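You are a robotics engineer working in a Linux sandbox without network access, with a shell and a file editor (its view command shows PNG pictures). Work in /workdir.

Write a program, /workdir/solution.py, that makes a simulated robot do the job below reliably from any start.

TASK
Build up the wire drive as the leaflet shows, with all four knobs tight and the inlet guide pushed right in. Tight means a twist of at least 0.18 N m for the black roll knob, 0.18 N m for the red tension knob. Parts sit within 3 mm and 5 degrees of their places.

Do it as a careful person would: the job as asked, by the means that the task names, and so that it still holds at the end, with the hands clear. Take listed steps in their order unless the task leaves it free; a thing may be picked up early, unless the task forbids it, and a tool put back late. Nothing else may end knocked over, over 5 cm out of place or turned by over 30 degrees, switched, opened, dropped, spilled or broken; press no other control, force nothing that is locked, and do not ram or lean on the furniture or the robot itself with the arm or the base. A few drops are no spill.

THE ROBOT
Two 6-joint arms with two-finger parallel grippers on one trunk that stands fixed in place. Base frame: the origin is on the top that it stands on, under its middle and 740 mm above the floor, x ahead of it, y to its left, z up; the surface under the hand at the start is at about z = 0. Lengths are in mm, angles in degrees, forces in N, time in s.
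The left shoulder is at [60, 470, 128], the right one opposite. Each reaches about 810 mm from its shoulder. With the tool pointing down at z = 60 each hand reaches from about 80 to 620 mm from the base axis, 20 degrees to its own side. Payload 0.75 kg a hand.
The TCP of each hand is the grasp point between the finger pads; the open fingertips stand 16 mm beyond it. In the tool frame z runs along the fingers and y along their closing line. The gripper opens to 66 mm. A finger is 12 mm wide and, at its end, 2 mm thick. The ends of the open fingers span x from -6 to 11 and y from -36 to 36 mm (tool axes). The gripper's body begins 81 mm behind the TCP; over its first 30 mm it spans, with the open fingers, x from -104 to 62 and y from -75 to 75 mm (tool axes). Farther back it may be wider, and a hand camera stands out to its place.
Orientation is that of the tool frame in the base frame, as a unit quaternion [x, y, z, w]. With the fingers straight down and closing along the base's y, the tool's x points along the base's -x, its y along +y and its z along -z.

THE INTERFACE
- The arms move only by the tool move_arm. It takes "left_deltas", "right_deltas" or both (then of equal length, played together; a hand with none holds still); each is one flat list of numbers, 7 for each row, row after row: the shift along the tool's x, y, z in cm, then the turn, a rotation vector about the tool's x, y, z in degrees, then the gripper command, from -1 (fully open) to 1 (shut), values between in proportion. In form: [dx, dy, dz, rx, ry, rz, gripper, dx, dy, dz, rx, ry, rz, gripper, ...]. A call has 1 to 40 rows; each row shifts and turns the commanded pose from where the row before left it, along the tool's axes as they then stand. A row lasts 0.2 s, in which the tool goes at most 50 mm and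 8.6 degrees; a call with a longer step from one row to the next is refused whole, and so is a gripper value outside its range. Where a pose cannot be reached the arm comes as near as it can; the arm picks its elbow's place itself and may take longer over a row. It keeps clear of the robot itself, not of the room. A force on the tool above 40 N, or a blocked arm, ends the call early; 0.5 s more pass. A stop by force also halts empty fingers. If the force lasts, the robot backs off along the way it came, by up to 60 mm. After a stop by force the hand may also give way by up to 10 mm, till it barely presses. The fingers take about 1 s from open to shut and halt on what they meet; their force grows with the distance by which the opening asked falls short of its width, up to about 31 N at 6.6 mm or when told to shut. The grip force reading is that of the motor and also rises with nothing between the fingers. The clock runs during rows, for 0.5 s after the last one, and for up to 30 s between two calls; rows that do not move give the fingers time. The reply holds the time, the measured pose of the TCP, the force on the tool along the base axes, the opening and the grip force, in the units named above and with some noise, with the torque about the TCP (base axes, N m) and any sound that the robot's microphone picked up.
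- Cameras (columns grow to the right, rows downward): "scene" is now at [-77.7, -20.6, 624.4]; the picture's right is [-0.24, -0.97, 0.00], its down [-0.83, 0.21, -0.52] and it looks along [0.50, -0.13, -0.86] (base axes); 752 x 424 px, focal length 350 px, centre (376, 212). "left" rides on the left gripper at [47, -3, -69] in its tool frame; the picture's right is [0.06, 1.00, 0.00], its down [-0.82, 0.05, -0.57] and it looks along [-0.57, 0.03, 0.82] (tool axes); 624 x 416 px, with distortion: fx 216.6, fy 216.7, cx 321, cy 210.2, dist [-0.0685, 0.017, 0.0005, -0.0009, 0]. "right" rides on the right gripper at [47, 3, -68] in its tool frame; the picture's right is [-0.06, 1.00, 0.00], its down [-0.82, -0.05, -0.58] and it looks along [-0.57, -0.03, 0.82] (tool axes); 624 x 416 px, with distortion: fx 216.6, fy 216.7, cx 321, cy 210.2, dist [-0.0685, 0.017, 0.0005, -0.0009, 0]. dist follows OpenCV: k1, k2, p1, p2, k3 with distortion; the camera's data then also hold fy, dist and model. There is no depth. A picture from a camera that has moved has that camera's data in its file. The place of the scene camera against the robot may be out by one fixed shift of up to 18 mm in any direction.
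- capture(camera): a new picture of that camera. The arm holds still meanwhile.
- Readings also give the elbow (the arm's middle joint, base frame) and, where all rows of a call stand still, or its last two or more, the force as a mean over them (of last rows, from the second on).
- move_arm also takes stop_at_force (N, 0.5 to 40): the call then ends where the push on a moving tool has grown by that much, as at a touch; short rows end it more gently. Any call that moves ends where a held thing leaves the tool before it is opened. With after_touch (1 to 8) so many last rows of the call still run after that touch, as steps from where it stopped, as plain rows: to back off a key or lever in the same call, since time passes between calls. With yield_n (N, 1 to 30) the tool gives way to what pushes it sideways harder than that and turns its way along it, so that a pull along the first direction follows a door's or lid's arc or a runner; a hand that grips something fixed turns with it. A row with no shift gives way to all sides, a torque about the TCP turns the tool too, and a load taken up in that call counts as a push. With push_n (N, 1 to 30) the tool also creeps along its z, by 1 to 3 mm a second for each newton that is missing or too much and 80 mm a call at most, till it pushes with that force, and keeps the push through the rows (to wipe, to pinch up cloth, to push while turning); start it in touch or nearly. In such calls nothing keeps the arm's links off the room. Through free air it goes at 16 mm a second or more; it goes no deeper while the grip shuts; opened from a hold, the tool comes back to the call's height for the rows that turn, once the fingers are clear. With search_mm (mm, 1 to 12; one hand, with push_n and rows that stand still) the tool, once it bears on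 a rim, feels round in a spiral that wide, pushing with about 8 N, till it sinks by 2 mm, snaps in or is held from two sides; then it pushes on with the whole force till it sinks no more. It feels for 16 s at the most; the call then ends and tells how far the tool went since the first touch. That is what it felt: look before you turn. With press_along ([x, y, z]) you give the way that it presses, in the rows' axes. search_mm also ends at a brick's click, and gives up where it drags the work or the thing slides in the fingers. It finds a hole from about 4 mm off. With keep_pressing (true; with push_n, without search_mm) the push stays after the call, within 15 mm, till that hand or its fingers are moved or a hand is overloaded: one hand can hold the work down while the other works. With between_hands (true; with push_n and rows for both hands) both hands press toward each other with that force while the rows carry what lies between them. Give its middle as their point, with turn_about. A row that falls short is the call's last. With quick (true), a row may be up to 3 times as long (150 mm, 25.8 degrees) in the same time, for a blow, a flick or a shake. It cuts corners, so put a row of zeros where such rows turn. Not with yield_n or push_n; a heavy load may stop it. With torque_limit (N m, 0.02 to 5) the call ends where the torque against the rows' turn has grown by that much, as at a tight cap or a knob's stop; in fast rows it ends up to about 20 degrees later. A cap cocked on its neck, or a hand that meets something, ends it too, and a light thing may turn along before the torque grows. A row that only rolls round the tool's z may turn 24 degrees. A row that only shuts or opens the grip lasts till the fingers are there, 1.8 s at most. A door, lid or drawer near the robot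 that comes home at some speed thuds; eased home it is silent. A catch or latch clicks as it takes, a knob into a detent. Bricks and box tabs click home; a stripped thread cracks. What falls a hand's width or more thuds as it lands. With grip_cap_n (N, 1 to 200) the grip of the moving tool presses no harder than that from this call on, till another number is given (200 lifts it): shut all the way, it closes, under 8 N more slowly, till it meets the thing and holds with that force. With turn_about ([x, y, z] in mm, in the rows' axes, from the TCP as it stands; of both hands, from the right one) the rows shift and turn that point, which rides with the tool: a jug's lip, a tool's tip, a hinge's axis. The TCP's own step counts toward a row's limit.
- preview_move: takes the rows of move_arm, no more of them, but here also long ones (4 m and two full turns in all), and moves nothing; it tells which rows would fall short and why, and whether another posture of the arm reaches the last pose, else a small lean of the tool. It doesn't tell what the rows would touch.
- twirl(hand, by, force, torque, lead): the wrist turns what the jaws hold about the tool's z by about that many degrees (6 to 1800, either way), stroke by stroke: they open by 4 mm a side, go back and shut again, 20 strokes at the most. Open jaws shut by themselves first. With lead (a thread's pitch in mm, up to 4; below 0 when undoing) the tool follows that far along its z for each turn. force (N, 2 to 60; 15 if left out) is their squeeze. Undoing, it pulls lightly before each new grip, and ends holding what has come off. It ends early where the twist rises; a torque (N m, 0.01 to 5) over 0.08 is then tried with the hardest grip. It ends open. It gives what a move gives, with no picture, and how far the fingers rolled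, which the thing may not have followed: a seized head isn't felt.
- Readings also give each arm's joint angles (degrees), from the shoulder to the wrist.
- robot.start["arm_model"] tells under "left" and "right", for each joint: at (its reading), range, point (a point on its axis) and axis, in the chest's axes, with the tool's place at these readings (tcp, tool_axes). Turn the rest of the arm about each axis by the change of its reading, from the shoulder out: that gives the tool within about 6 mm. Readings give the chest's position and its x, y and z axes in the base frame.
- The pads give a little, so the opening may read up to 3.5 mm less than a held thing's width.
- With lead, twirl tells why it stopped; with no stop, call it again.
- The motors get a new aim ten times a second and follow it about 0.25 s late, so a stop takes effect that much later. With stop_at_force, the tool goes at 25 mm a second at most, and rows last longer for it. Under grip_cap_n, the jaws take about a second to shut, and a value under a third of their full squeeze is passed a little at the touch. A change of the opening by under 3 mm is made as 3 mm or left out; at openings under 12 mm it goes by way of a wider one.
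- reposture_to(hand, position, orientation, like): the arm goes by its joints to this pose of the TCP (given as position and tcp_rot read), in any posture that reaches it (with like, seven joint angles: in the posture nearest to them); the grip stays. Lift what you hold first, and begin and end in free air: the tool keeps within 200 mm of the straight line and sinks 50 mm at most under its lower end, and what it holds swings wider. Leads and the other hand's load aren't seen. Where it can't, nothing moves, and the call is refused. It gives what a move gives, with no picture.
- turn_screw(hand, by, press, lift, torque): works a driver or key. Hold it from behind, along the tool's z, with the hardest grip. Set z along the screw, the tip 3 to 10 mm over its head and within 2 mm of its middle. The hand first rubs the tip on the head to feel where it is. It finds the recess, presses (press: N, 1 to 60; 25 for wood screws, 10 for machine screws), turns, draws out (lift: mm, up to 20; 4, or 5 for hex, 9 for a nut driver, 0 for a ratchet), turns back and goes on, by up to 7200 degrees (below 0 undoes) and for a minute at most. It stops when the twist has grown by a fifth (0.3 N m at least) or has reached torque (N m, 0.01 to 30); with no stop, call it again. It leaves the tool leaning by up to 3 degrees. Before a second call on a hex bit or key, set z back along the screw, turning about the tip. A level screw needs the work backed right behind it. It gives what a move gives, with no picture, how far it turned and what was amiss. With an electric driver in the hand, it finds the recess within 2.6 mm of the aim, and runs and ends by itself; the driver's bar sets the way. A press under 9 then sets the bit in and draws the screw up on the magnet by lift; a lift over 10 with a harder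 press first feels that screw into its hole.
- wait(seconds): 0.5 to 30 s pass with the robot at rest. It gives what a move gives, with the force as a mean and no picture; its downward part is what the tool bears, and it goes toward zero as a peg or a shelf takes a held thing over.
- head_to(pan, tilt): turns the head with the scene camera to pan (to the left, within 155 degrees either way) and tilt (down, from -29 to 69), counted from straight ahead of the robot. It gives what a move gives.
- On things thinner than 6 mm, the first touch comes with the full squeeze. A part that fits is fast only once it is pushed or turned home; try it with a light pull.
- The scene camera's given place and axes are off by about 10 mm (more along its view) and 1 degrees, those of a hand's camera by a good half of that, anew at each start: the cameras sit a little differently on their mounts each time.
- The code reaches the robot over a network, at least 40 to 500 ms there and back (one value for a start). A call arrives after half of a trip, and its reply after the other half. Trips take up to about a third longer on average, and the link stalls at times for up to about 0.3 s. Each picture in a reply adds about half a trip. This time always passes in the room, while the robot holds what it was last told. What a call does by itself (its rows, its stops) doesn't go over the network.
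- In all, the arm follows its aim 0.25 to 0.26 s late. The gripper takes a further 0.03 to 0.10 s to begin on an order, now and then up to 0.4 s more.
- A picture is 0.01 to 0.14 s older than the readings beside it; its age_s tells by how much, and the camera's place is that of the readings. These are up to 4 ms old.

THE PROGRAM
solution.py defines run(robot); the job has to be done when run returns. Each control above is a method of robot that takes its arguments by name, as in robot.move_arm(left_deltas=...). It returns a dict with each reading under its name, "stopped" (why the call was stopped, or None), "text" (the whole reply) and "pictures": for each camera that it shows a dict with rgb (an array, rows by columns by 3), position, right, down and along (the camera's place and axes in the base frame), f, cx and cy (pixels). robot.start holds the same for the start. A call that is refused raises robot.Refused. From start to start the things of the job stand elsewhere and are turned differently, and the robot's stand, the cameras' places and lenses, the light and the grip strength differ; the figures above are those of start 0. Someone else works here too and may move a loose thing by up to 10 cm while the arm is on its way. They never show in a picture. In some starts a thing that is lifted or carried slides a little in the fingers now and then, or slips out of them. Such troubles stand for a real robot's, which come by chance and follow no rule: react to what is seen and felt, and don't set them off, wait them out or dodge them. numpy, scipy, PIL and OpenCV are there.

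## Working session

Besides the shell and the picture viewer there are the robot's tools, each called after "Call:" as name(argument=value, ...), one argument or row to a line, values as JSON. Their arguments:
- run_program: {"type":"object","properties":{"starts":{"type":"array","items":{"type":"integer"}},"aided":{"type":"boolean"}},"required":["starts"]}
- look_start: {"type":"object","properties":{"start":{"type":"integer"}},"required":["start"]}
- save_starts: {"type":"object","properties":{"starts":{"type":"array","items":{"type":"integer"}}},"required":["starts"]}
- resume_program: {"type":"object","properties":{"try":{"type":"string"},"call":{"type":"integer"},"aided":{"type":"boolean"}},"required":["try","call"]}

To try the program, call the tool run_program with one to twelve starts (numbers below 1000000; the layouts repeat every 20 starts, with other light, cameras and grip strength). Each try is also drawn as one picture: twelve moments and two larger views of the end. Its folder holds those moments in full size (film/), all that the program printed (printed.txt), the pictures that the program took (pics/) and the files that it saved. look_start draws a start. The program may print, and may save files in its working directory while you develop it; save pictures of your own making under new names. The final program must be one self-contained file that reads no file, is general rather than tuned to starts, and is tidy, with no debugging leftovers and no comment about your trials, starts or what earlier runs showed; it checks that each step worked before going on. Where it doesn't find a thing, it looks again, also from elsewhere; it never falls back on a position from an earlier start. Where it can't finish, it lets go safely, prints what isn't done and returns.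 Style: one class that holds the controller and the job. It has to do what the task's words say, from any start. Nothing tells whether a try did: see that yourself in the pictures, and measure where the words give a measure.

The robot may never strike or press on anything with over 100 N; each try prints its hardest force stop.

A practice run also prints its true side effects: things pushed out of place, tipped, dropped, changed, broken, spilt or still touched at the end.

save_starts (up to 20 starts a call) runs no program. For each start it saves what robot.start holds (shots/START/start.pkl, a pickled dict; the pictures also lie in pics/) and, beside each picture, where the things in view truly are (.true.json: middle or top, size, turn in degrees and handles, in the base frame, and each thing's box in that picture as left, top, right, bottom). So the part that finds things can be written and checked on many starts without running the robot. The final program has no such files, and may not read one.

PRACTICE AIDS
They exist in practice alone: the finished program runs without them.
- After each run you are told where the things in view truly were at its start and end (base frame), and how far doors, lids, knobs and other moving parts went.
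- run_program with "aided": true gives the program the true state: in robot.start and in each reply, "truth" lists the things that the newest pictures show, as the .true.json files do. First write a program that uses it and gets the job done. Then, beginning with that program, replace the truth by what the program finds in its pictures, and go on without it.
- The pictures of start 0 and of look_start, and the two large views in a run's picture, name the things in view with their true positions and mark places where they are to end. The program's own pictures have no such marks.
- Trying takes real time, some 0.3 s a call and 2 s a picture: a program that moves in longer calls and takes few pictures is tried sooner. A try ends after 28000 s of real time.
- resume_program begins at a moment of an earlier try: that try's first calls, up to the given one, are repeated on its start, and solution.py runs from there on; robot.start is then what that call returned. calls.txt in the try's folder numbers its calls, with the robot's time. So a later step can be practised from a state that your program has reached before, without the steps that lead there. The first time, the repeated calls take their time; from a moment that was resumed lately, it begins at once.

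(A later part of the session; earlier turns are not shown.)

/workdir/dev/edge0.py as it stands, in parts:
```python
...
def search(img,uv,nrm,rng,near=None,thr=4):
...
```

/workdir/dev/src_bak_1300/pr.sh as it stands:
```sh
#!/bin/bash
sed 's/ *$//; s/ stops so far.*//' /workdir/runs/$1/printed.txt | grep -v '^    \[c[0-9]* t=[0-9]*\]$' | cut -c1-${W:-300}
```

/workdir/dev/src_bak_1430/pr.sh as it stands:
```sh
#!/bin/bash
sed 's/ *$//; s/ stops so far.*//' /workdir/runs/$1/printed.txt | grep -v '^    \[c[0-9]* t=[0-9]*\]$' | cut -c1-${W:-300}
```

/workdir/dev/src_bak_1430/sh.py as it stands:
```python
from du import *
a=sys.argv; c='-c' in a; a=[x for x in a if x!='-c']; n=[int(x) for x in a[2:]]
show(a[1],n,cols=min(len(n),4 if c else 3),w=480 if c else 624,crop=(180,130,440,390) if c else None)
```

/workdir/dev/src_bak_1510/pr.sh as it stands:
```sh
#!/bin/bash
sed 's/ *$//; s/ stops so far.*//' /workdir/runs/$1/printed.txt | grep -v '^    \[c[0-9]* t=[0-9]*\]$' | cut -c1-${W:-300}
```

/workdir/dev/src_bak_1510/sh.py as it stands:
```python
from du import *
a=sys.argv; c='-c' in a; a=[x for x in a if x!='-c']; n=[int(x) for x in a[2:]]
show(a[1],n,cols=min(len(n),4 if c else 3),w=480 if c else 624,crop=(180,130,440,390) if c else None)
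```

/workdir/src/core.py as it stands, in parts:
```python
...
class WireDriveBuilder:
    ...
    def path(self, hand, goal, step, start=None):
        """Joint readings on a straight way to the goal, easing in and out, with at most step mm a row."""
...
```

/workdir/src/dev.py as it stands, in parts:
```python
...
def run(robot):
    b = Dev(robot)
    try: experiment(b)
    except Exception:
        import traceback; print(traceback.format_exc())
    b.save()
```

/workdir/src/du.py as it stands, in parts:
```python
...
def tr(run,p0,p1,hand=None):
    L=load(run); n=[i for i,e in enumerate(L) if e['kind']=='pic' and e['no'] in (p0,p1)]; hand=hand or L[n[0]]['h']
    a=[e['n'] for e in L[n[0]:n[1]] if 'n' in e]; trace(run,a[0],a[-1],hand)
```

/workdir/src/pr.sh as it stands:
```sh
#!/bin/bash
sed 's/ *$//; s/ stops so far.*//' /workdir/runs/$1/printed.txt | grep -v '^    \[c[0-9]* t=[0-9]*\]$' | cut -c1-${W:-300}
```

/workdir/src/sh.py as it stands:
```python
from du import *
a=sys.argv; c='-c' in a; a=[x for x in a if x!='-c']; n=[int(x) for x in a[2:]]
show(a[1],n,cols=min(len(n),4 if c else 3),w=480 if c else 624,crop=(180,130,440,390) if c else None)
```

```bash
cd /workdir/src; W=170 ./pr.sh 022_start146 | awk '/STEP red knob/{n++} n>=2' | grep -v "held red" | head -130
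```

```text
  #116 == STEP red knob [ 44. -63.  72.] t=1215
  #116 plan right red knob cost 10.1 STAGE tilt 24 [  75.85 -141.41   26.52] [ 359.07 -143.48   26.49]
  #117 loose [('red knob', array([  73.83, -139.74,   -0.12]), 0, 0.55)]
  #117 at grasp [-0.16  0.01  0.77 -0.07 -0.03 -0.16]
  #119 set down [ 360.26 -139.85    1.72   -0.13   -0.21   74.33] [-0.1, -1.9, 7.4]
  #120 loose [('red knob', array([ 360.54, -137.94,    0.53]), 74, 0.67)]
  #120 plan right red knob cost 0.0 fit tilt 0 [ 360.54 -137.94   26.03] [ 281.78 -113.05   97.4 ]
  #121 loose [('red knob', array([ 360.08, -138.59,    0.77]), 74, 0.82)]
  #121 at grasp [ 0.12 -0.33  0.6   0.13  0.03 -0.39]
red knob: the part sits badly in the fingers
  #123 SETBACK
    [c661 t=1306] row 22 (right hand): the held thing left the tool
red knob: stopped in row 22 (right hand): the held thing left the tool; the commanded pose is now the measured one
  #123 SETBACK
  #124 survey {'red knob'} [('inlet g', 96.0, 217.0, 0.79)]
  #125 survey left 400 330 {'red knob'} 1
  #126 survey left 430 120 {'red knob'} 1
  #127 survey left 220 60 {'red knob'} 1
  #128 survey left 130 200 {'red knob'} 1
  #129 survey right 400 330 {'red knob'} 1
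  #130 survey right 430 120 {'red knob'} 1
  #131 survey right 220 60 {'red knob'} 1
  #132 survey right 130 200 {'red knob'} 1
  #133 seated 7.2 share 0.13
  #134 seated 6.2 share 0.16
  #135 seated 2.9 share 0.13
  #136 seated -0.4 share 0.15
  #137 seated -0.5 share 0.17
  #138 survey {'red knob'} [('inlet g', 96.0, 217.0, 0.77)]
  #139 survey left 400 330 {'red knob'} 1
  #140 survey left 430 120 {'red knob'} 1
  #141 survey left 220 60 {'red knob'} 1
  #142 survey left 130 200 {'red knob'} 1
  #143 survey right 400 330 {'red knob'} 1
  #144 survey right 430 120 {'red knob'} 1
  #145 survey right 220 60 {'red knob'} 1
  #146 survey right 130 200 {'red knob'} 1
  #146 no plan
  #147 survey {'red knob'} [('inlet g', 96.0, 217.0, 0.77)]
  #148 survey left 400 330 {'red knob'} 1
  #149 survey left 430 120 {'red knob'} 1
  #150 survey left 220 60 {'red knob'} 1
  #151 survey left 130 200 {'red knob'} 1
  #152 survey right 400 330 set() 2
  #152 plan right red knob cost 9.2 STAGE tilt 15 [ 322.51 -141.67   24.44] [ 360.   -132.45   24.35]
  #153 loose [('red knob', array([ 316.13, -139.85,   -0.06]), 0, 0.36)]
  #153 at grasp [-0.03  0.21 -0.36  0.02 -0.06  0.07]
red knob: it does not show how the part sits in the fingers
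  #154 SETBACK
  #155 set down [ 359.77 -138.52    3.32    0.38   -0.34   90.21] [0.0, 0.9, 14.2]
  #156 loose [('red knob', array([ 358.89, -130.07,    0.3 ]), 90, 0.37)]
  #156 plan right red knob cost 2.3 fit tilt 0 [ 358.89 -130.07   25.8 ] [ 281.76 -113.     97.42]
  #157 loose [('red knob', array([ 357.59, -131.99,    0.36]), 90, 0.35)]
  #157 at grasp [ 0.17  0.15 -1.01  0.02  0.16 -0.38]
  #160 lined [-0.45 -0.06 10.84 -0.14  0.2   0.11] 0.5
  #161 pressed [-1.25 -0.45  9.23 -0.22  0.34  0.11] [-0.8, -1.2, 5.4]
  #161 pulled 7.3 [-0.7, -2.4, -2.6]
  #163 lined [ 0.7  -0.24  9.63  0.05 -0.2   0.  ] 0.7
    [c830 t=1633] the right: [1.9, 2.2, 0.0]
  #164 pressed [-2.76 -1.37  9.11 -0.69  0.13  0.16] [-4.4, -4.2, 8.7]
  #164 pulled 7.8 [-1.3, -1.7, -2.4]
  #166 lined [-1.08 -0.02 11.92 -0.11  0.29  0.37] 1.1
  #166 lined [-0.11  0.4  10.42 -0.14  0.18  0.01] 0.4
    [c848 t=1688] the right: [6.2, -9.6, 0.0]
  #167 pressed [-0.6  11.57  8.03 -0.28  0.8  -0.08] [5.4, 5.9, 9.5]
  #167 pulled 6.3 [1.0, -0.7, -2.8]
red knob: the part sits badly in the fingers
  #168 SETBACK
  #169 set down [ 362.05 -139.35   -0.02   -0.53   -0.09    0.12] [0.4, 0.9, 2.4]
  #170 loose [('red knob', array([ 362.03, -139.68,    0.12]), 0, 0.41)]
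  #170 plan right red knob cost 1.9 fit tilt 0 [ 362.03 -139.68   25.62] [ 281.7  -113.     97.44]
  #171 loose [('red knob', array([ 362.15, -139.91,    0.14]), 0, 0.39)]
  #171 at grasp [ 0.57  0.46 -0.43 -0.   -0.09 -0.06]
  #174 lined [-1.12 -1.76  9.38 -0.32  0.06  0.36] 2.1
  #174 lined [-0.51  0.95 10.48  0.19  0.16 -0.22] 1.1
  #174 lined [ 0.18  0.88 10.79  0.13 -0.06 -0.11] 0.9
  #175 pressed [-0.64  0.37  8.12 -0.1   0.3  -0.11] [-1.0, -0.9, 5.8]
  #175 pulled 8.7 [-0.6, -0.8, -2.6]
  #177 lined [ 0.05 -1.29 10.59 -0.22  0.12  0.  ] 1.3
  #177 lined [-0.09  0.42  8.9  -0.03 -0.05  0.36] 0.4
    [c914 t=1846] the right: [1.2, -0.5, 0.0]
  #178 pressed [-1.65  1.11  8.42 -0.54  1.18 -0.36] [3.6, 6.7, 10.0]
  #178 pulled 7.1 [-0.9, 0.9, -1.6]
  #180 lined [-0.28 -0.48 10.02 -0.34 -0.19 -0.25] 0.6
    [c928 t=1897] the right: [8.1, -9.4, 0.1]
  #181 pressed [-3.1  10.92  8.74 -1.    0.64 -0.25] [4.2, 6.3, 8.8]
  #181 pulled 7.7 [0.3, 0.2, -3.9]
red knob: the part sits badly in the fingers
  #182 SETBACK
  #183 set down [ 361.64 -138.99    1.23    0.37   -6.21   30.24] [-2.0, -0.5, 6.7]
  #184 loose [('red knob', array([ 361.11, -138.95,    0.26]), 30, 0.45)]
  #184 plan right red knob cost 1.5 fit tilt 0 [ 361.11 -138.95   25.76] [ 281.68 -112.99   97.48]
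  #185 loose [('red knob', array([ 361.41, -139.1 ,    0.42]), 30, 0.41)]
  #185 at grasp [ 0.24 -0.38  0.05  0.09 -0.22  0.07]
  #188 lined [-0.16  1.08 10.14  0.06  0.16  0.  ] 1.1
  #188 lined [-1.27  0.89 11.35  0.06  0.16 -0.11] 1.5
  #188 lined [-0.22  1.1   9.17  0.32 -0.15  0.26] 1.1
  #188 lined [-0.26  0.95 10.25  0.42  0.18 -0.15] 1.0
  #189 pressed [-0.7   0.7   8.23  0.26  0.4  -0.12] [-0.1, -1.0, 4.3]
  #189 pulled 7.0 [0.4, -1.6, -2.5]
red knob: the part sits badly in the fingers
  #190 SETBACK
  #191 set down [ 359.49 -141.49    5.24   15.3    -6.48  134.39] [-3.9, -4.2, 11.8]
  #192 loose [('red knob', array([ 360.49, -141.46,    0.16]), 135, 0.31)]
  #192 plan right red knob cost 2.9 fit tilt 0 [ 360.49 -141.46   25.66] [ 281.68 -112.99   97.48]
  #193 loose [('red knob', array([ 360.89, -140.17,    0.08]), 135, 0.32)]
  #193 at grasp [-0.15  0.28 -0.19 -0.11 -0.07 -0.15]
red knob: it does not show how the part sits in the fingers
  #194 SETBACK
  #195 set down [ 360.55 -141.61   -0.4     0.22   -0.31  -75.44] [0.6, 0.4, 4.7]
  #196 loose [('red knob', array([ 360.26, -142.21,   -0.21]), -75, 0.41)]
  #196 plan right red knob cost 1.9 fit tilt 0 [ 360.26 -142.21   25.29] [ 281.68 -112.99   97.48]
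  #197 loose [('red knob', array([ 360.7 , -141.74,   -0.01]), -75, 0.41)]
  #197 at grasp [-0.3   0.33  0.23 -0.1  -0.07 -0.21]
  #200 lined [ 0.34 -0.51 10.51 -0.05 -0.03 -0.25] 0.6
  #201 pressed [-0.78 -1.1   9.15 -0.3   0.24 -0.35] [-0.5, -1.1, 4.7]
  #201 pulled 7.7 [-1.8, -2.1, -1.9]
  #203 lined [ 0.7  -0.31 10.09  0.1  -0.15 -0.  ] 0.8
    [c1069 t=2192] the right: [2.0, 0.3, 0.0]
  #204 pressed [-2.25 -0.13  9.31 -0.63  0.71  0.62] [1.2, 5.9, 9.9]
  #204 pulled 4.8 [0.5, 0.9, -2.6]
  #206 lined [-0.31  0.64 10.54 -0.13 -0.1   0.  ] 0.7
    [c1083 t=2241] the right: [7.4, -10.0, 0.0]
  #207 pressed [-1.73 12.36  9.45 -0.08  0.75 -0.25] [4.1, 5.6, 9.5]
  #207 pulled 6.2 [0.9, 0.6, -2.7]
  #209 lined [-0.24 -1.33 10.47 -0.07  0.07  0.11] 1.4
  #209 lined [-0.14  1.15  9.87  0.15  0.01  0.21] 1.1
  #209 lined [ 0.05  0.39 10.66 -0.04  0.18 -0.04] 0.4
    [c1104 t=2298] the right: [8.1, -9.6, 0.0]
  #210 pressed [-1.93 12.26  8.67 -0.74  1.04 -0.15] [5.0, 7.0, 10.0]
```

```bash
cd /workdir/src; python sh.py 022_start141 54 55 58 59 61 63; cp ../v/a.png ../v/b.png; python sh.py 022_start146 122 123 152 153 157 158; W=170 ./pr.sh 022_start146 | grep -E "#12[0-3] "
```

```text
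  #120 loose [('red knob', array([ 360.54, -137.94,    0.53]), 74, 0.67)]
  #120 plan right red knob cost 0.0 fit tilt 0 [ 360.54 -137.94   26.03] [ 281.78 -113.05   97.4 ]
  #121 loose [('red knob', array([ 360.08, -138.59,    0.77]), 74, 0.82)]
  #121 at grasp [ 0.12 -0.33  0.6   0.13  0.03 -0.39]
  #122 held red knob share 0.76 [ 0.24  0.07 -0.52 -0.03 -0.13 -0.01] w 25.2
  #123 held red knob share 0.70 [ 4.54  0.32 -0.23  0.09 -6.98 -0.05] w 25.2
  #123 SETBACK
  #123 SETBACK
```

View /workdir/v/b.png

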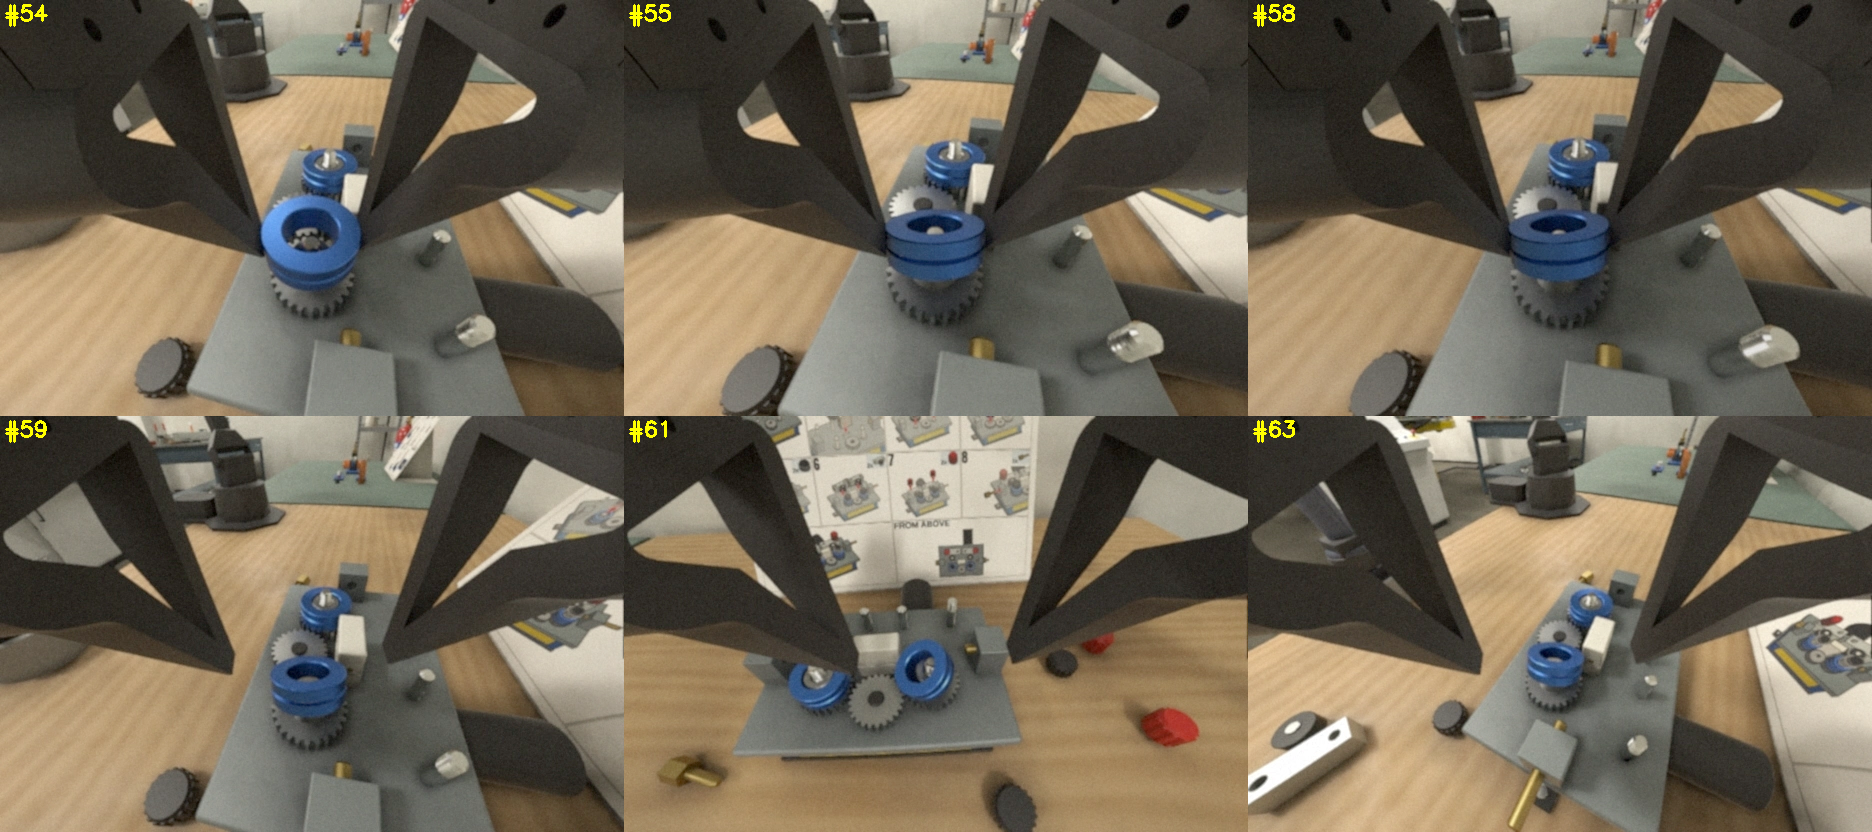

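View /workdir/v/a.png

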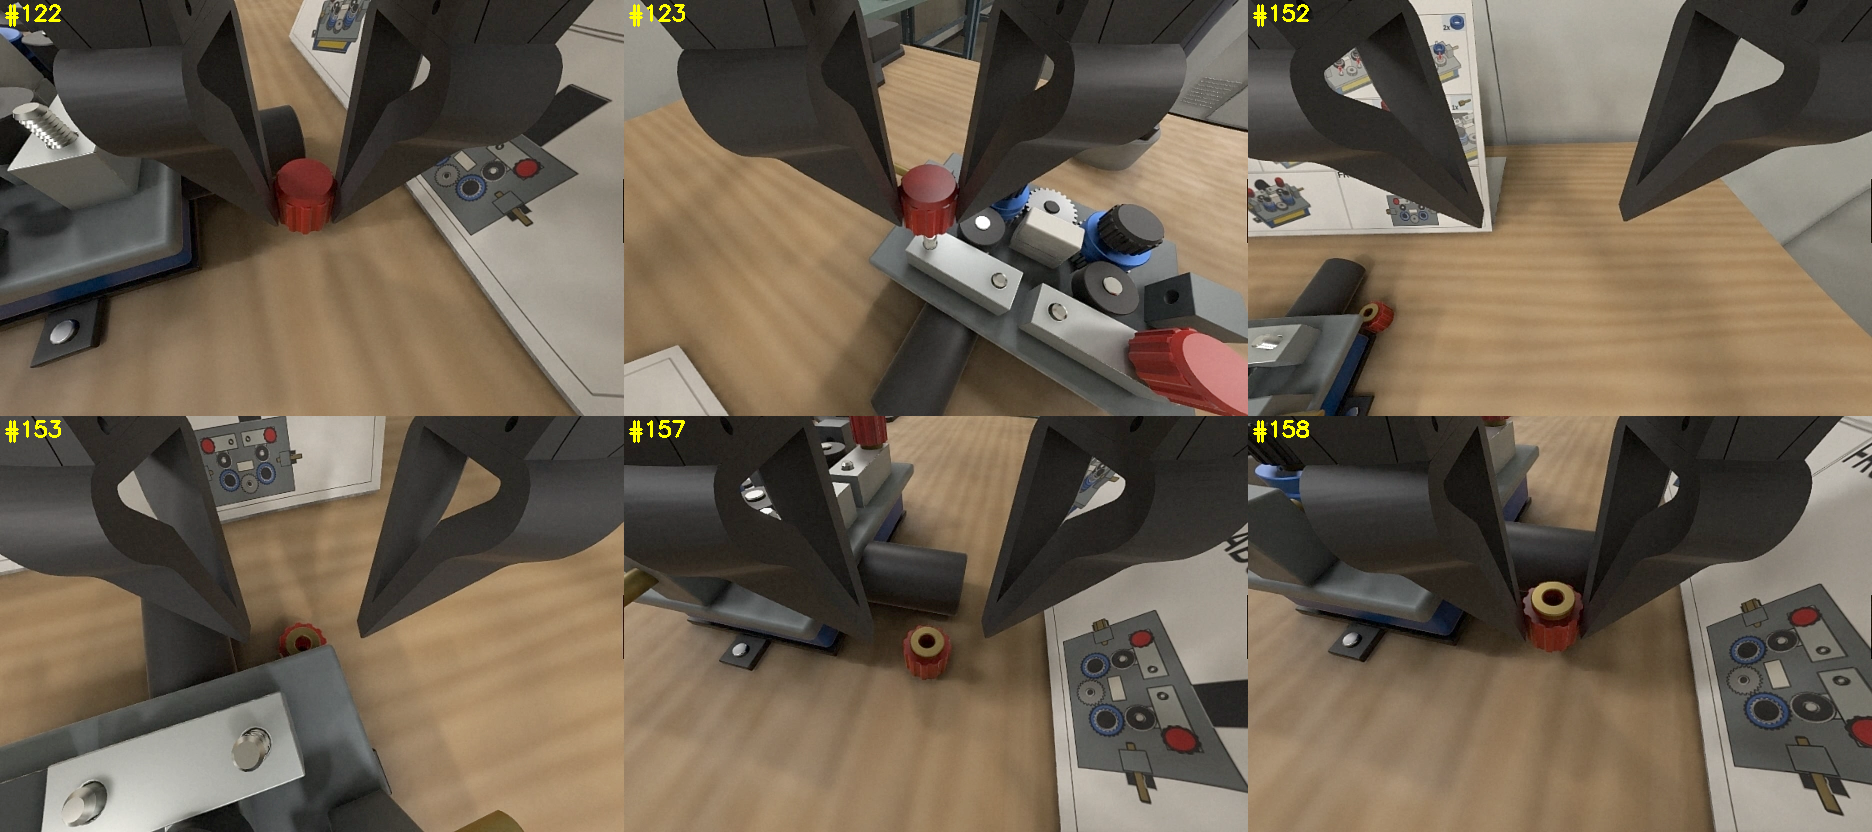

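```bash
cd /workdir/src; cat > /tmp/s.py <<'E'
import glob,re,subprocess,os,numpy as np,collections
R=collections.defaultdict(list)
for r in sorted(glob.glob('/workdir/runs/0[12][0-9]_start*')):
    if int(os.path.basename(r)[:3])<17: continue
    t=subprocess.run(['./pr.sh',os.path.basename(r)],capture_output=True,text=True,env=dict(os.environ,W='250')).stdout.split('\n')
    for i,l in enumerate(t):
        if ' pressed ' in l or ' worked ' in l:
            m=re.search(r'held (.*) share ([\d.]+) \[(.*?)\]',t[i-1])
            if not m: continue
            p=[float(x) for x in re.search(r'\[(.*?)\]',l).group(1).split()]
            R[m.group(1),'pressed' if ' pressed ' in l else 'worked'].append((float(m.group(2)),[float(x) for x in m.group(3).split()],p,os.path.basename(r)[:3]+os.path.basename(r)[9:],l.split()[0]))
np.set_printoptions(precision=2,suppress=True,linewidth=200)
for k,v in sorted(R.items()):
    s=np.array([x[0] for x in v]); pit=np.abs([x[1][4] for x in v])
    print(k,len(v),'share',np.percentile(s,[0,3,10,50]),'pitch',np.percentile(pit,[50,75,90,97,100]))
for x in R['feed roll','pressed']:
    if abs(x[1][4])>3 or x[2][2]>3: print(x)
E
python /tmp/s.py
```

```text
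('black knob', 'pressed') 85 share [0.48 0.56 0.61 0.7 ] pitch [0.09 0.14 0.24 0.3  0.42]
('centre guide', 'pressed') 45 share [0.76 0.77 0.81 0.93] pitch [0.19 0.53 1.37 1.61 2.66]
('centre guide', 'worked') 6 share [0.76 0.76 0.77 0.88] pitch [0.04 0.05 0.1  0.13 0.14]
('feed roll', 'pressed') 86 share [0.41 0.64 0.69 0.82] pitch [ 0.77  1.39  2.51 11.26 18.91]
('feed roll', 'worked') 13 share [0.29 0.3  0.31 0.78] pitch [0.57 1.53 1.78 4.68 6.28]
('gear', 'pressed') 89 share [0.23 0.35 0.43 0.58] pitch [1.03 1.77 3.54 7.41 8.12]
('gear', 'worked') 63 share [0.39 0.41 0.44 0.55] pitch [ 0.67  1.38  4.8  10.57 17.2 ]
('inlet guide', 'pressed') 61 share [0.28 0.32 0.35 0.57] pitch [ 2.17  7.38 12.86 13.7  17.17]
('inlet guide', 'worked') 84 share [0.19 0.29 0.34 0.45] pitch [ 1.    5.99  8.31 13.44 17.69]
('pressure arm', 'pressed') 97 share [0.48 0.64 0.69 0.77] pitch [ 1.12  2.83  6.21  8.9  12.21]
('pressure arm', 'worked') 40 share [0.65 0.67 0.69 0.76] pitch [0.16 0.38 1.05 1.4  2.19]
('red knob', 'pressed') 98 share [0.42 0.48 0.53 0.78] pitch [0.1  0.14 0.21 0.32 0.35]
(0.87, [-1.93, -0.1, 0.32, -0.36, 8.88, -0.05], [-0.65, -0.03, 4.71, 0.34, 8.65, 0.15], '01726', '#54')
(0.96, [0.4, 0.12, -0.13, -0.15, -3.23, 0.03], [0.04, -0.02, -1.52, 0.23, -2.68, -0.0], '019110', '#51')
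(0.9, [-1.6, 0.01, -0.06, 0.03, 7.53, -0.02], [0.4, -0.53, 2.83, -0.1, 6.98, -0.17], '021124', '#46')
(0.82, [-2.79, 0.24, -0.33, 0.69, 12.88, -0.36], [0.31, -0.23, 6.17, -0.66, 11.83, -0.11], '021128', '#52')
(0.41, [-5.03, -0.05, -2.72, -0.28, 18.91, 0.17], [5.54, -0.47, 5.82, -1.73, -1.63, 0.17], '022141', '#55')
(0.83, [-2.24, 0.05, -0.11, 0.2, 10.89, -0.1], [-0.02, 0.03, 3.53, -0.77, 10.1, -0.24], '022145', '#46')
(0.93, [-1.54, 0.14, -0.24, 0.18, 9.93, -0.06], [0.14, 0.44, 5.29, 0.13, 9.73, -0.32], '022149', '#55')
(0.86, [-2.72, -0.01, -0.11, 0.01, 11.71, -0.0], [0.66, 0.05, 4.44, 0.35, 9.91, -0.6], '022151', '#53')
```

```bash
cd /workdir/src; for s in 143 145 148; do echo == $s; W=170 ./pr.sh 022_start$s | grep -B9 -A4 -E "^[a-z]+ [a-z]+: "; done
```

```text
== 143
  #68   twist 0.14 roll 58 drift 0.0
  #68   twist 0.16 roll 62 drift 0.1
  #68   twist 0.21 roll 65 drift 0.1
  #68   twist 0.28 roll 69 drift 0.1
  #68   twist 0.36 roll 73 drift 0.2
  #68 == STEP black knob [-20.5 -40.   75. ] t=674
  #68 plan right black knob cost 0.2 fit tilt 0 [ 329.43 -199.52   24.48] [279.57 -92.43  98.51]
  #69 loose [('black knob', array([ 325.5 , -197.21,    0.2 ]), 0, 0.8)]
  #69 at grasp [-0.52  0.27  0.26  0.15 -0.12 -0.09]
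black knob: the fingers did not get hold of the part
  #69 SETBACK
  #69 plan right black knob cost 1.4 fit tilt 0 [ 325.5  -197.21   24.7 ] [279.57 -92.43  98.51]
  #70 loose []
  #70 plan right black knob cost 0.5 fit tilt 0 [ 388.24 -217.64   24.65] [279.57 -92.43  98.51]
== 145
  #85 held pressure arm share 0.86 [-0.16  0.08 -0.12  0.07  0.21  0.01] w 23.7
  #85 drive right share 0.65 wide 0.68 [-0.05  0.06 -0.03  0.01 -0.04  0.05]
  #86 held pressure arm share 0.87 [-0.09 -0.03  0.08  0.12 -0.   -0.  ] w 23.7
  #86 drive right share 0.76 wide 0.77 [-0.04 -0.03  0.05 -0.03 -0.02  0.02]
  #86 lined [ 0.31 -0.31 33.12  0.05 -0.26 -0.12] 0.4
    [c449 t=832] row 2 (right hand): SANK the right: [-2.1, -2.2, -9.6]
  #87 held pressure arm share 0.96 [  2.     0.01  -0.22   0.16 -12.21  -0.09] w 23.7
  #87 pressed [ 0.06 -1.17 26.31 13.95 -1.39  0.65] [-2.5, -2.6, -5.8]
  #88 held pressure arm share 0.94 [-0.11  0.02 -0.09  0.13  0.22  0.03] w 23.7
pressure arm: a pose is out of reach of the right arm
  #88 SETBACK
  #89 held pressure arm share 0.94 [ 0.33 -0.03 -0.12 -0.03 -0.12 -0.08] w 23.7
  #89 set down [212.87   8.22   7.19  10.85  -4.66 -44.76] [0.0, -1.2, 6.1]
  #90 loose [('pressure arm', array([208.3 ,   3.81,   0.09]), -43, 0.74)]
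== 148
  #86 held pressure arm share 0.96 [-0.04 -0.06 -0.16 -0.04  0.21 -0.08] w 23.8
  #86 drive right share 0.72 wide 0.73 [ 0.05 -0.2   0.03 -0.   -0.06 -0.01]
  #87 held pressure arm share 0.88 [ 0.49 -0.02 -0.34 -0.16 -0.   -0.06] w 23.8
  #87 drive right share 0.74 wide 0.74 [ 0.01 -0.09 -0.02  0.01  0.02  0.03]
  #87 lined [-0.61  0.25 34.71 -0.    0.11  0.05] 0.6
    [c495 t=872] row 2 (right hand): SANK the right: [-1.8, -3.9, -6.5]
  #88 held pressure arm share 0.91 [ 1.69  0.1  -1.42  0.32 -6.9  -0.04] w 23.8
  #88 pressed [-0.32 -1.1  25.7   8.98 -1.86 -0.71] [5.2, 7.3, 6.9]
  #89 held pressure arm share 0.91 [-0.72  0.03  0.74  0.29  0.74  0.26] w 23.8
pressure arm: a pose is out of reach of the right arm
  #89 SETBACK
  #90 held pressure arm share 0.92 [-0.03 -0.11  0.26 -0.25 -0.24 -0.14] w 23.8
  #90 set down [217.61  20.17   7.59  11.98   0.04  -0.04] [-2.6, -4.6, -0.9]
  #91 loose [('pressure arm', array([217.59,  13.85,  -0.42]), 0, 0.61)]
--
  #96 held pressure arm share 0.48 [-0.63  0.51 -1.69  0.14  2.04 -0.86] w 23.8
  #96 pressed [ 0.5  -0.23 -3.38 -3.3  -0.89 -0.42] [4.7, -13.8, 2.2]
  #97 seated 0.8 share 0.76
  #97 == STEP pressure arm [ 44. -40.  50.] t=960
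  #97 plan right pressure arm cost 8.3 fit tilt 0 [ 433.8  -125.32   21.18] [382.49  -8.47  70.17]
  #98 loose [('pressure arm', array([ 426.18, -102.77,   -1.17]), -160, 0.6)]
  #98 at grasp [-0.05  0.53 -0.34 -0.21 -0.05 -0.17]
  #99 held pressure arm share 0.84 [-0.41 -0.04  0.63  0.29  0.45  0.38] w 23.8
  #100 held pressure arm share 0.94 [-0.9  -0.08 -0.21 -0.27  5.31 -0.42] w 23.8
pressure arm: a pose is out of reach of the right arm
  #100 SETBACK
  #101 held pressure arm share 0.94 [-0.09 -0.02 -0.15 -0.22  0.25  0.  ] w 23.8
  #101 set down [ 478.49 -160.43    2.47    6.08   -0.     -0.32] [1.7, 0.1, 0.0]
  #102 loose [('pressure arm', array([ 476.4 , -162.91,   -0.63]), 0, 0.75)]
--
  #119 stroke roll 165 [3.4, -5.8, 4.6] 25.2 32.7 drift 0.6
  #120 seated 4.1 share 0.78
  #120 at grasp [ 0.23  0.24  2.28  0.02  0.07 -0.04]
  #120 stroke roll 165 [2.0, -0.9, 0.2] 25.2 33.4 drift 1.2
  #121 seated 2.8 share 0.74
  #121 at grasp [ 0.03 -0.88 -0.17  0.17 -0.32  0.02]
  #121 stroke roll 165 [-4.0, 2.9, 0.0] 25.2 33.6 drift 1.2
  #122 seated 1.7 share 0.72
  #122 at grasp [ 4.15 -2.06 -5.25  0.69  1.    0.18]
red knob: the fingers met something on their way down
  #122 SETBACK
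  #123 seated 2.1 share 0.75
  #124 seated 2.6 share 0.75
  #124 at grasp [ 0.32 -0.18  0.54 -0.11 -0.12  0.02]
  #124 stroke roll 165 [2.5, -1.6, -4.3] 25.9 32.6 drift 0.9
  #125 seated 0.6 share 0.75
  #125 at grasp [ 0.5  -0.37  2.54 -0.09  0.14 -0.03]
    [c743 t=1302] row 17 (left hand): the torque grew by the amount asked
  #125 stroke roll 59 [-2.6, 3.0, 0.5] 25.9 32.6 drift 2.0
  #125   twist 0.16 roll 61 drift 0.2
  #125   twist 0.10 roll 65 drift 0.5
  #125   twist 0.10 roll 69 drift 1.2
  #125   twist 0.20 roll 73 drift 1.7
red knob: the fingers slipped on the knob
  #125 SETBACK
  #126 seated 0.1 share 0.72
  #127 seated 0.1 share 0.71
  #127 at grasp [-0.89  1.4   2.91 -0.02 -0.18  0.06]
```

```bash
cd /workdir/src; cat t5.py | head -40; cat >> /tmp/s.py <<'E'
print()
for k,v in sorted(R.items()):
    if k[1]=='pressed':
        P=np.array([x[2] for x in v if (x[2][1] if 'inlet' in k[0] else x[2][2])<(9 if 'knob' in k[0] else 14 if 'gear' in k[0] else 3)]); print(k,len(P),'mean',np.median(P,0),'sd',1.48*np.median(abs(P-np.median(P,0)),0))
print(np.sort([x[1][4] for x in R['feed roll','pressed']]))
E
python /tmp/s.py | tail -14; for s in 022_start141 022_start145 022_start149 022_start151 021_start128 021_start124; do echo $s; W=170 ./pr.sh $s | awk '/STEP feed roll/{n=1} /STEP black/{n=0} n' | grep -E "plan|lined|SANK|pressed|worked" | head -12; done
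```

```text
from du import *
import re,sys
rows=[]
for run in sys.argv[1:]:
    P=picd(run); kind=None; hand=None
    for l in open(f'/workdir/runs/{run}/printed.txt'):
        m=re.search(r'== STEP ([a-z ]+) \[',l)
        if m: kind=m[1]
        m=re.search(r'#(\d+) pressed \[([^\]]*)\]',l)
        if m:
            e=P[int(m[1])]; h=e['h']; d=np.array(m[2].split(),float)
            rows.append((kind,e['r'][h+'_joint angles'][3],d[1] if 'inlet' in kind else d[2],np.hypot(*d[3:5]),run[9:],h[0]))
for k in SHAPES:
    print(k); print('  '+' '.join('%.0f:%.1f/%.0f'%r[1:4]+('(%s)'%r[4] if r[3]>5 or (r[2]>4 and 'knob' not in k) or r[2]>9 else '') for r in sorted(rows) if r[0]==k))
(0.83, [-2.24, 0.05, -0.11, 0.2, 10.89, -0.1], [-0.02, 0.03, 3.53, -0.77, 10.1, -0.24], '022145', '#46')
(0.93, [-1.54, 0.14, -0.24, 0.18, 9.93, -0.06], [0.14, 0.44, 5.29, 0.13, 9.73, -0.32], '022149', '#55')
(0.86, [-2.72, -0.01, -0.11, 0.01, 11.71, -0.0], [0.66, 0.05, 4.44, 0.35, 9.91, -0.6], '022151', '#53')

('black knob', 'pressed') 81 mean [-0.5   0.02  8.29 -0.13  0.36 -0.08] sd [0.27 0.3  0.3  0.24 0.38 0.38]
('centre guide', 'pressed') 44 mean [-0.24 -0.11  0.56  0.03 -0.04 -0.25] sd [0.52 0.41 0.66 0.93 0.65 0.79]
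('feed roll', 'pressed') 80 mean [ 0.4   0.29 -0.94  0.04 -1.09 -0.38] sd [0.61 0.6  0.33 0.53 0.58 1.43]
('gear', 'pressed') 81 mean [-0.33 -0.05  1.1   0.11  0.06 -0.21] sd [0.52 0.31 0.65 0.52 0.8  1.27]
('inlet guide', 'pressed') 35 mean [ 0.02 -0.06  0.42  1.81  0.95  0.63] sd [0.68 1.92 1.04 0.99 1.36 0.87]
('pressure arm', 'pressed') 72 mean [ 0.1   0.05  0.7   0.1  -0.14 -0.07] sd [0.3  0.43 0.33 0.49 0.6  0.54]
('red knob', 'pressed') 91 mean [-0.07  0.07  7.62 -0.07  0.3  -0.15] sd [0.47 0.31 0.52 0.24 0.5  0.52]
[-3.23 -2.74 -2.09 -2.09 -1.59 -1.54 -1.42 -1.37 -1.33 -1.11 -1.11 -1.1  -1.08 -1.07 -0.91 -0.9  -0.87 -0.85 -0.83 -0.79 -0.79 -0.76 -0.73 -0.72 -0.68 -0.66 -0.62 -0.49 -0.48 -0.48 -0.46 -0.43 -0.43
 -0.37 -0.35 -0.3  -0.28 -0.23 -0.22 -0.19 -0.17 -0.15 -0.11 -0.1  -0.01  0.03  0.09  0.09  0.13  0.23  0.24  0.26  0.26  0.4   0.4   0.44  0.46  0.47  0.56  0.56  0.56  0.59  0.6   0.76  0.77  0.9
  0.98  1.    1.04  1.16  1.36  1.39  1.43  1.56  1.61  1.86  2.08  2.23  2.28  7.53  8.88  9.93 10.89 11.71 12.88 18.91]
022_start141
  #44 plan left feed roll cost 1.8 fit tilt 12 [360.69 278.18  20.35] [317.57  36.74  82.15]
  #48 lined [ 0.86  0.73 13.82  0.05  0.26 -0.  ] 1.1
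  #48 lined [ 0.93 -0.9  13.09  0.06 -0.31  0.11] 1.3
  #48 lined [ 0.57 -0.64 12.06  0.21 -0.12 -0.04] 0.8
  #49 pressed [-0.23  0.02 -1.14  0.23 -0.64 -0.87] [-1.7, 0.1, 11.4]
  #50 plan right feed roll cost 1.8 fit tilt 12 [ 433.84 -139.77   20.13] [316.83 -43.52  82.13]
  #54 lined [ 0.36 -0.02 13.89 -0.27 -0.08 -0.06] 0.4
    [c261 t=470] row 2 (right hand): SANK the right: [-2.1, 3.3, -6.0]
  #55 pressed [ 5.54 -0.47  5.82 -1.73 -1.63  0.17] [-1.0, -1.6, 0.7]
  #56 worked 5 [ 5.77 -0.41  5.71 -0.62 -0.94 -0.22] [-4.8, -5.0, 5.3]
  #57 worked 8 [ 6.99 -0.66  5.45 -0.33 -0.88 -0.61] [-7.5, -8.3, 8.0]
  #58 worked 10 [ 7.48 -0.57  4.78 -0.11 -1.01 -0.49] [-9.9, -12.2, 11.1]
022_start145
  #41 plan left feed roll cost 2.0 fit tilt 12 [149.56 255.54  20.24] [313.8   40.86  82.83]
  #45 lined [ 0.35 -0.3  12.19 -0.1   0.12  0.13] 0.5
    [c194 t=382] row 2 (left hand): SANK the left: [-0.6, 1.3, -7.7]
  #46 pressed [-0.02  0.03  3.53 -0.77 10.1  -0.24] [-2.0, 2.3, 1.1]
  #47 worked 5 [ 0.6   0.34 -0.19  1.36 -1.85 -0.17] [1.7, -0.8, 6.1]
  #48 plan left feed roll cost 2.6 fit tilt 12 [478.27  61.84  20.31] [314.33 -39.14  82.98]
  #52 lined [-0.87  2.81 14.51  0.08  0.2   0.49] 2.9
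  #52 lined [ 0.01 -0.57 13.07 -0.11  0.12 -0.2 ] 0.6
  #53 pressed [ 0.45  0.91 -0.92  0.2  -1.48 -2.05] [4.1, -11.0, 8.7]
022_start149
  #44 plan left feed roll cost 1.8 fit tilt 12 [178.05  76.64  20.23] [321.13  86.24  82.47]
  #48 lined [-2.34 -1.06 12.83 -0.72  0.4   0.  ] 2.6
  #48 lined [-0.34  0.18 13.44  0.23 -0.04 -0.23] 0.4
  #49 pressed [ 0.02  0.75 -0.78  0.36 -1.25 -1.07] [-5.1, 2.0, 6.5]
  #50 plan left feed roll cost 1.8 fit tilt 12 [463.06 140.19  20.2 ] [320.31   6.25  82.59]
  #54 lined [ 0.03 -0.16 12.46 -0.1   0.39 -0.18] 0.2
    [c257 t=468] row 2 (left hand): SANK the left: [-1.1, 0.1, -6.9]
  #55 pressed [ 0.14  0.44  5.29  0.13  9.73 -0.32] [-2.4, 3.3, -0.5]
  #56 worked 5 [ 2.81  4.66 12.46  1.96 -1.74  0.31] [2.8, -4.2, 6.9]
  #57 worked 8 [ 0.82  1.01 -0.55  0.78 -0.43 -0.  ] [0.5, 2.2, 8.6]
022_start151
  #48 plan left feed roll cost 1.8 fit tilt 12 [215.55  66.63  19.71] [316.45  40.03  82.24]
  #52 lined [-0.99 -0.62 13.25  0.23  0.35 -0.27] 1.2
  #52 lined [-0.    0.78 14.46  0.15 -0.08  0.18] 0.8
    [c215 t=387] row 2 (left hand): SANK the left: [-2.6, 3.0, -7.7]
  #53 pressed [ 0.66  0.05  4.44  0.35  9.91 -0.6 ] [-3.1, 3.5, -2.0]
  #54 worked 5 [ 1.44  0.21  0.31  0.03 -2.68 -0.43] [1.5, -0.6, 5.3]
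  #55 plan left feed roll cost 1.9 fit tilt 12 [281.48 178.91  19.7 ] [315.47 -39.94  82.26]
  #59 lined [-0.4  -0.63 12.71 -0.17  0.15  0.15] 0.8
  #60 pressed [ 0.7   1.01 -1.01  0.26 -1.19 -2.02] [-13.3, 13.8, 7.6]
021_start128
  #41 plan left feed roll cost 1.8 fit tilt 12 [353.92 361.71  18.46] [318.66  46.4   80.89]
  #45 lined [-0.09 -0.65 13.17 -0.2   0.15  0.23] 0.7
  #46 pressed [-0.11  0.06 -1.06  0.18 -0.99  1.52] [4.6, -7.5, 8.1]
  #47 plan left feed roll cost 3.4 fit tilt 12 [304.42 279.32  19.69] [319.57 -33.66  80.96]
  #51 lined [-0.5   1.67 12.77  0.09  0.13  0.23] 1.7
  #51 lined [-0.55 -1.37 14.2  -0.14  0.19  0.14] 1.5
  #51 lined [ 0.86  0.3  16.96  0.26 -0.43  0.16] 0.9
    [c242 t=454] row 2 (left hand): SANK the left: [-1.1, 0.9, -7.0]
  #52 pressed [ 0.31 -0.23  6.17 -0.66 11.83 -0.11] [3.3, -3.8, 1.7]
  #53 worked 5 [ 0.78  0.59  0.46  1.47 -1.45 -0.44] [0.1, 1.7, 7.8]
021_start124
  #41 plan left feed roll cost 2.3 fit tilt 12 [491.58 224.04  20.21] [317.08 -59.05  82.92]
  #45 lined [ 1.3  -1.53 16.54 -0.51 -0.26 -0.07] 2.0
  #45 lined [-0.21  0.18 15.52 -0.03  0.02  0.12] 0.3
    [c203 t=351] row 2 (left hand): SANK the left: [-0.4, 1.1, -8.0]
  #46 pressed [ 0.4  -0.53  2.83 -0.1   6.98 -0.17] [-1.5, 2.4, 1.2]
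  #47 worked 5 [ 0.64 -0.37  1.56  0.17  5.76 -0.49] [-8.9, 16.7, 6.1]
  #48 worked 8 [ 1.25 -0.37 -1.09  0.26 -0.89 -0.66] [-9.8, 17.4, 9.4]
  #49 plan right feed roll cost 4.2 fit tilt 24 [363.34 114.68  20.84] [ 317.87 -142.53   83.59]
  #53 lined [-0.1  -0.63 13.64 -0.12 -0.15  0.3 ] 0.6
    [c237 t=405] row 2 (right hand): SANK the right: [-0.3, 0.1, -12.3]
  #54 pressed [ 0.34 -0.16 -0.5  -0.29  0.22  0.7 ] [-0.8, -0.6, -0.7]
```

```bash
cd /workdir/src; W=170 ./pr.sh 022_start148 | awk '/STEP red knob/{n++} n==1' | grep -v "held red" | head -50; python - <<'E'
from du import *
tr('022_start148',122,123)
E
```

```text
  #108 == STEP red knob [44. 63. 72.] t=1088
  #108 plan right red knob cost 5.0 STAGE tilt 0 [ 192.31 -236.37   25.24] [220.   -0.   25.5]
  #109 loose [('red knob', array([ 190.74, -236.07,   -0.25]), 0, 0.69)]
  #109 at grasp [ 0.45  0.53  0.05 -0.04  0.24  0.2 ]
  #111 set down [220.31   0.53  -0.11  -0.18  -0.18  60.15] [0.7, 0.3, 8.9]
  #112 loose [('red knob', array([220.23,  -1.07,   0.18]), 0, 0.62)]
  #112 plan left red knob cost 0.0 fit tilt 0 [220.23  -1.07  25.68] [381.62  69.88  96.31]
  #113 loose [('red knob', array([220.98,  -2.74,   0.16]), 0, 0.59)]
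  #113 at grasp [-0.27 -0.47 -0.25 -0.02 -0.16  0.03]
  #116 lined [-0.27  0.31 12.06  0.03  0.02  0.3 ] 0.4
  #117 pressed [0.21 0.13 7.25 0.04 0.15 0.33] [-4.1, 4.6, 2.4]
  #117 pulled 0.3 [-1.6, 2.8, -8.3]
  #118 seated 6.2 share 0.70
  #118 at grasp [ 0.48 -0.12 -1.04 -0.45 -0.59  0.29]
  #118 stroke roll 164 [-0.5, 1.3, 0.1] 25.7 33.0 drift 0.7
  #119 seated 5.2 share 0.76
  #119 at grasp [ 0.52 -0.03 -1.92 -0.26 -0.72  0.38]
  #119 stroke roll 165 [3.4, -5.8, 4.6] 25.2 32.7 drift 0.6
  #120 seated 4.1 share 0.78
  #120 at grasp [ 0.23  0.24  2.28  0.02  0.07 -0.04]
  #120 stroke roll 165 [2.0, -0.9, 0.2] 25.2 33.4 drift 1.2
  #121 seated 2.8 share 0.74
  #121 at grasp [ 0.03 -0.88 -0.17  0.17 -0.32  0.02]
  #121 stroke roll 165 [-4.0, 2.9, 0.0] 25.2 33.6 drift 1.2
  #122 seated 1.7 share 0.72
  #122 at grasp [ 4.15 -2.06 -5.25  0.69  1.    0.18]
red knob: the fingers met something on their way down
  #122 SETBACK
  #123 seated 2.1 share 0.75
  #124 seated 2.6 share 0.75
  #124 at grasp [ 0.32 -0.18  0.54 -0.11 -0.12  0.02]
  #124 stroke roll 165 [2.5, -1.6, -4.3] 25.9 32.6 drift 0.9
  #125 seated 0.6 share 0.75
  #125 at grasp [ 0.5  -0.37  2.54 -0.09  0.14 -0.03]
    [c743 t=1302] row 17 (left hand): the torque grew by the amount asked
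  #125 stroke roll 59 [-2.6, 3.0, 0.5] 25.9 32.6 drift 2.0
  #125   twist 0.16 roll 61 drift 0.2
  #125   twist 0.10 roll 65 drift 0.5
  #125   twist 0.10 roll 69 drift 1.2
  #125   twist 0.20 roll 73 drift 1.7
red knob: the fingers slipped on the knob
  #125 SETBACK
  #126 seated 0.1 share 0.72
  #127 seated 0.1 share 0.71
  #127 at grasp [-0.89  1.4   2.91 -0.02 -0.18  0.06]
    [c775 t=1349] row 2 (left hand): the torque grew by the amount asked
  #127 stroke roll -154 [1.0, 0.1, -3.0] 25.2 32.7 drift 0.1
  #127   twist 0.19 roll -155 drift 0.1
  #127   twist 0.29 roll -151 drift 0.1
  #127   twist 0.45 roll -148 drift 0.1
703 rows 2 sum [  0.89   6.64 -13.74   0.06   1.78   0.89] {} -> [ 41.3   63.71 101.02] tilt 0.3 roll -160 w 37.2 F [5.7, -8.7, 0.4] 
704 rows 2 sum [ 0.11 -5.63 12.87 -0.14 -1.76 -0.22] {} -> [ 45.15  64.1  100.97] tilt 0.1 roll -160 w 37.2 F [-2.4, 4.0, -0.9] 
705 rows 2 sum [-0.52  3.85  5.76 -0.05 -0.23 -0.15] {} -> [44.09 62.11 95.74] tilt 0.4 roll -160 w 37.2 F [-2.6, 3.6, -0.1] 
706 rows 2 sum [ -1.01   0.44 -18.76  -0.14   1.54   0.27] {} -> [41.2  63.85 99.24] tilt 0.7 roll -160 w 37.2 F [2.7, -3.5, -2.6] 
707 rows 2 sum [ 2.82 -4.   -0.19  1.    0.93 -0.63] {} -> [ 45.55  61.76 102.34] tilt 0.9 roll -160 w 37.2 F [6.0, -8.2, 0.2] 
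708 rows 2 sum [-4.67  4.97 18.12 -1.5  -2.71  0.68] {} -> [39.49 65.56 96.77] tilt 0.8 roll -160 w 37.2 F [-3.8, 5.5, -0.9] 
709 rows 2 sum [ 7.73 -7.57 -6.67  1.32  1.73 -0.1 ] {} -> [ 46.98  59.64 104.52] tilt 1.2 roll -160 w 37.2 F [-5.7, 6.5, -1.2] 
710 rows 1 sum [0 0 0 0 0 0] {'hand': 'left', 'position': [383.82309405807615, 52.24918077212398, 118.78914872815224], 'orientation': [0.813155683951757, -0.5797403242526176, 0.03944196485130252, 0.033515988738046204], 'like': [51.3, 33.5, 0.0, 64.1, 2.5, 78.5, 159.9]} -> [ 47.1   59.74 104.65] tilt 1.1 roll -160 w 37.2 F [-2.1, 2.3, -0.7] 
711 rows 9 sum [  4.     0.71 -44.56   0.28   0.92   0.53] {} -> [ 47.22  60.07 137.33] tilt 1.1 roll -160 w 37.2 F [2.1, -3.0, -3.1] 
713 rows 3 sum [-6.92  2.66  6.98 -1.07 -1.55 -0.93] {} -> [ 43.53  62.23 135.74] tilt 0.1 roll -160 w 37.2 F [6.2, -6.9, 0.3] 
714 rows 1 sum [0. 0. 0. 0. 0. 0.] {} -> [ 43.44  62.23 135.94] tilt 0.1 roll -161 w 52.3 F [5.1, -6.1, -0.4] 
   pic 123
```

```bash
cd /workdir/src; cat t14.py | head -50; ls -la t*.py pm.py er.py
```

```text
from du import *
import os
S=[]
runs=[r for r in sorted(os.listdir('/workdir/runs')) if r.startswith(('019','017','021'))]
for ri,run in enumerate(runs):
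    L=pickle.load(open(f'/workdir/runs/{run}/log.pkl','rb'))
    C={h:None for h in SIDE}; prev=None; chain=0
    for e in L:
        if 'r' not in e or 'n' not in e: continue
        k=e['args']; r=e['r']
        if e['kind']=='reposture_to':
            h=k['hand']; M=shift(*k['position']); M[:3,:3]=Rotation.from_quat(k['orientation']).as_matrix(); C[h]=M; chain+=1
        elif e['kind']=='move_arm':
            h='left' if 'left_deltas' in k else 'right'
            d=np.reshape(k[h+'_deltas'],(-1,7))
            if r['stopped'] or 'push_n' in k or 'yield_n' in k: C[h]=None
            elif C[h] is not None:
                qs=[joints(h,C[h])]
                for row in d: C[h]=C[h]@twist(row[:6]*[10,10,10,1,1,1]); qs.append(joints(h,C[h]))
                q=joints(h,rd(r,h)); q0=joints(h,rd(prev,h))
                if q is not None and q0 is not None and all(x is not None for x in qs):
                    S.append(dict(run=ri,h=h,n=e['n'],chain=chain,qs=np.array(qs),q=q,q0=q0,jr=np.delete(r[h+'_joint angles'],2),jr0=np.delete(prev[h+'_joint angles'],2),F=np.r_[r[h+'_wrist_force'],r[h+'_moment']],grip=d[-1,6],w=r[h+'_width'],z=rd(r,h)[2,3],hold=int((~d[:,:6].any(1)).sum()),dt=r['time_s']-prev['time_s'],opt=[x for x in k if 'deltas' not in x]))
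        prev=r
pickle.dump((runs,S),open('/tmp/S.pkl','wb')); print(len(S))
-rw-r--r-- 1 agent agent 34802 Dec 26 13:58 er.py
-rw-r--r-- 1 agent agent  3328 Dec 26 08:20 pm.py
-rw-r--r-- 1 agent agent  1465 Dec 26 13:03 t.py
-rw-r--r-- 1 agent agent   716 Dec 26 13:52 t10.py
-rw-r--r-- 1 agent agent   821 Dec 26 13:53 t11.py
-rw-r--r-- 1 agent agent   968 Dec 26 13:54 t12.py
-rw-r--r-- 1 agent agent   368 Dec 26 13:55 t13.py
-rw-r--r-- 1 agent agent  1497 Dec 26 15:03 t14.py
-rw-r--r-- 1 agent agent  1407 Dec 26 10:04 t2.py
-rw-r--r-- 1 agent agent   863 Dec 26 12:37 t3.py
-rw-r--r-- 1 agent agent   507 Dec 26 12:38 t4.py
-rw-r--r-- 1 agent agent   675 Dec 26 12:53 t5.py
-rw-r--r-- 1 agent agent  1023 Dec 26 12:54 t6.py
-rw-r--r-- 1 agent agent  1483 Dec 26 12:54 t7.py
-rw-r--r-- 1 agent agent  1477 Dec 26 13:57 t8.py
-rw-r--r-- 1 agent agent  1002 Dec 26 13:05 t9.py
```

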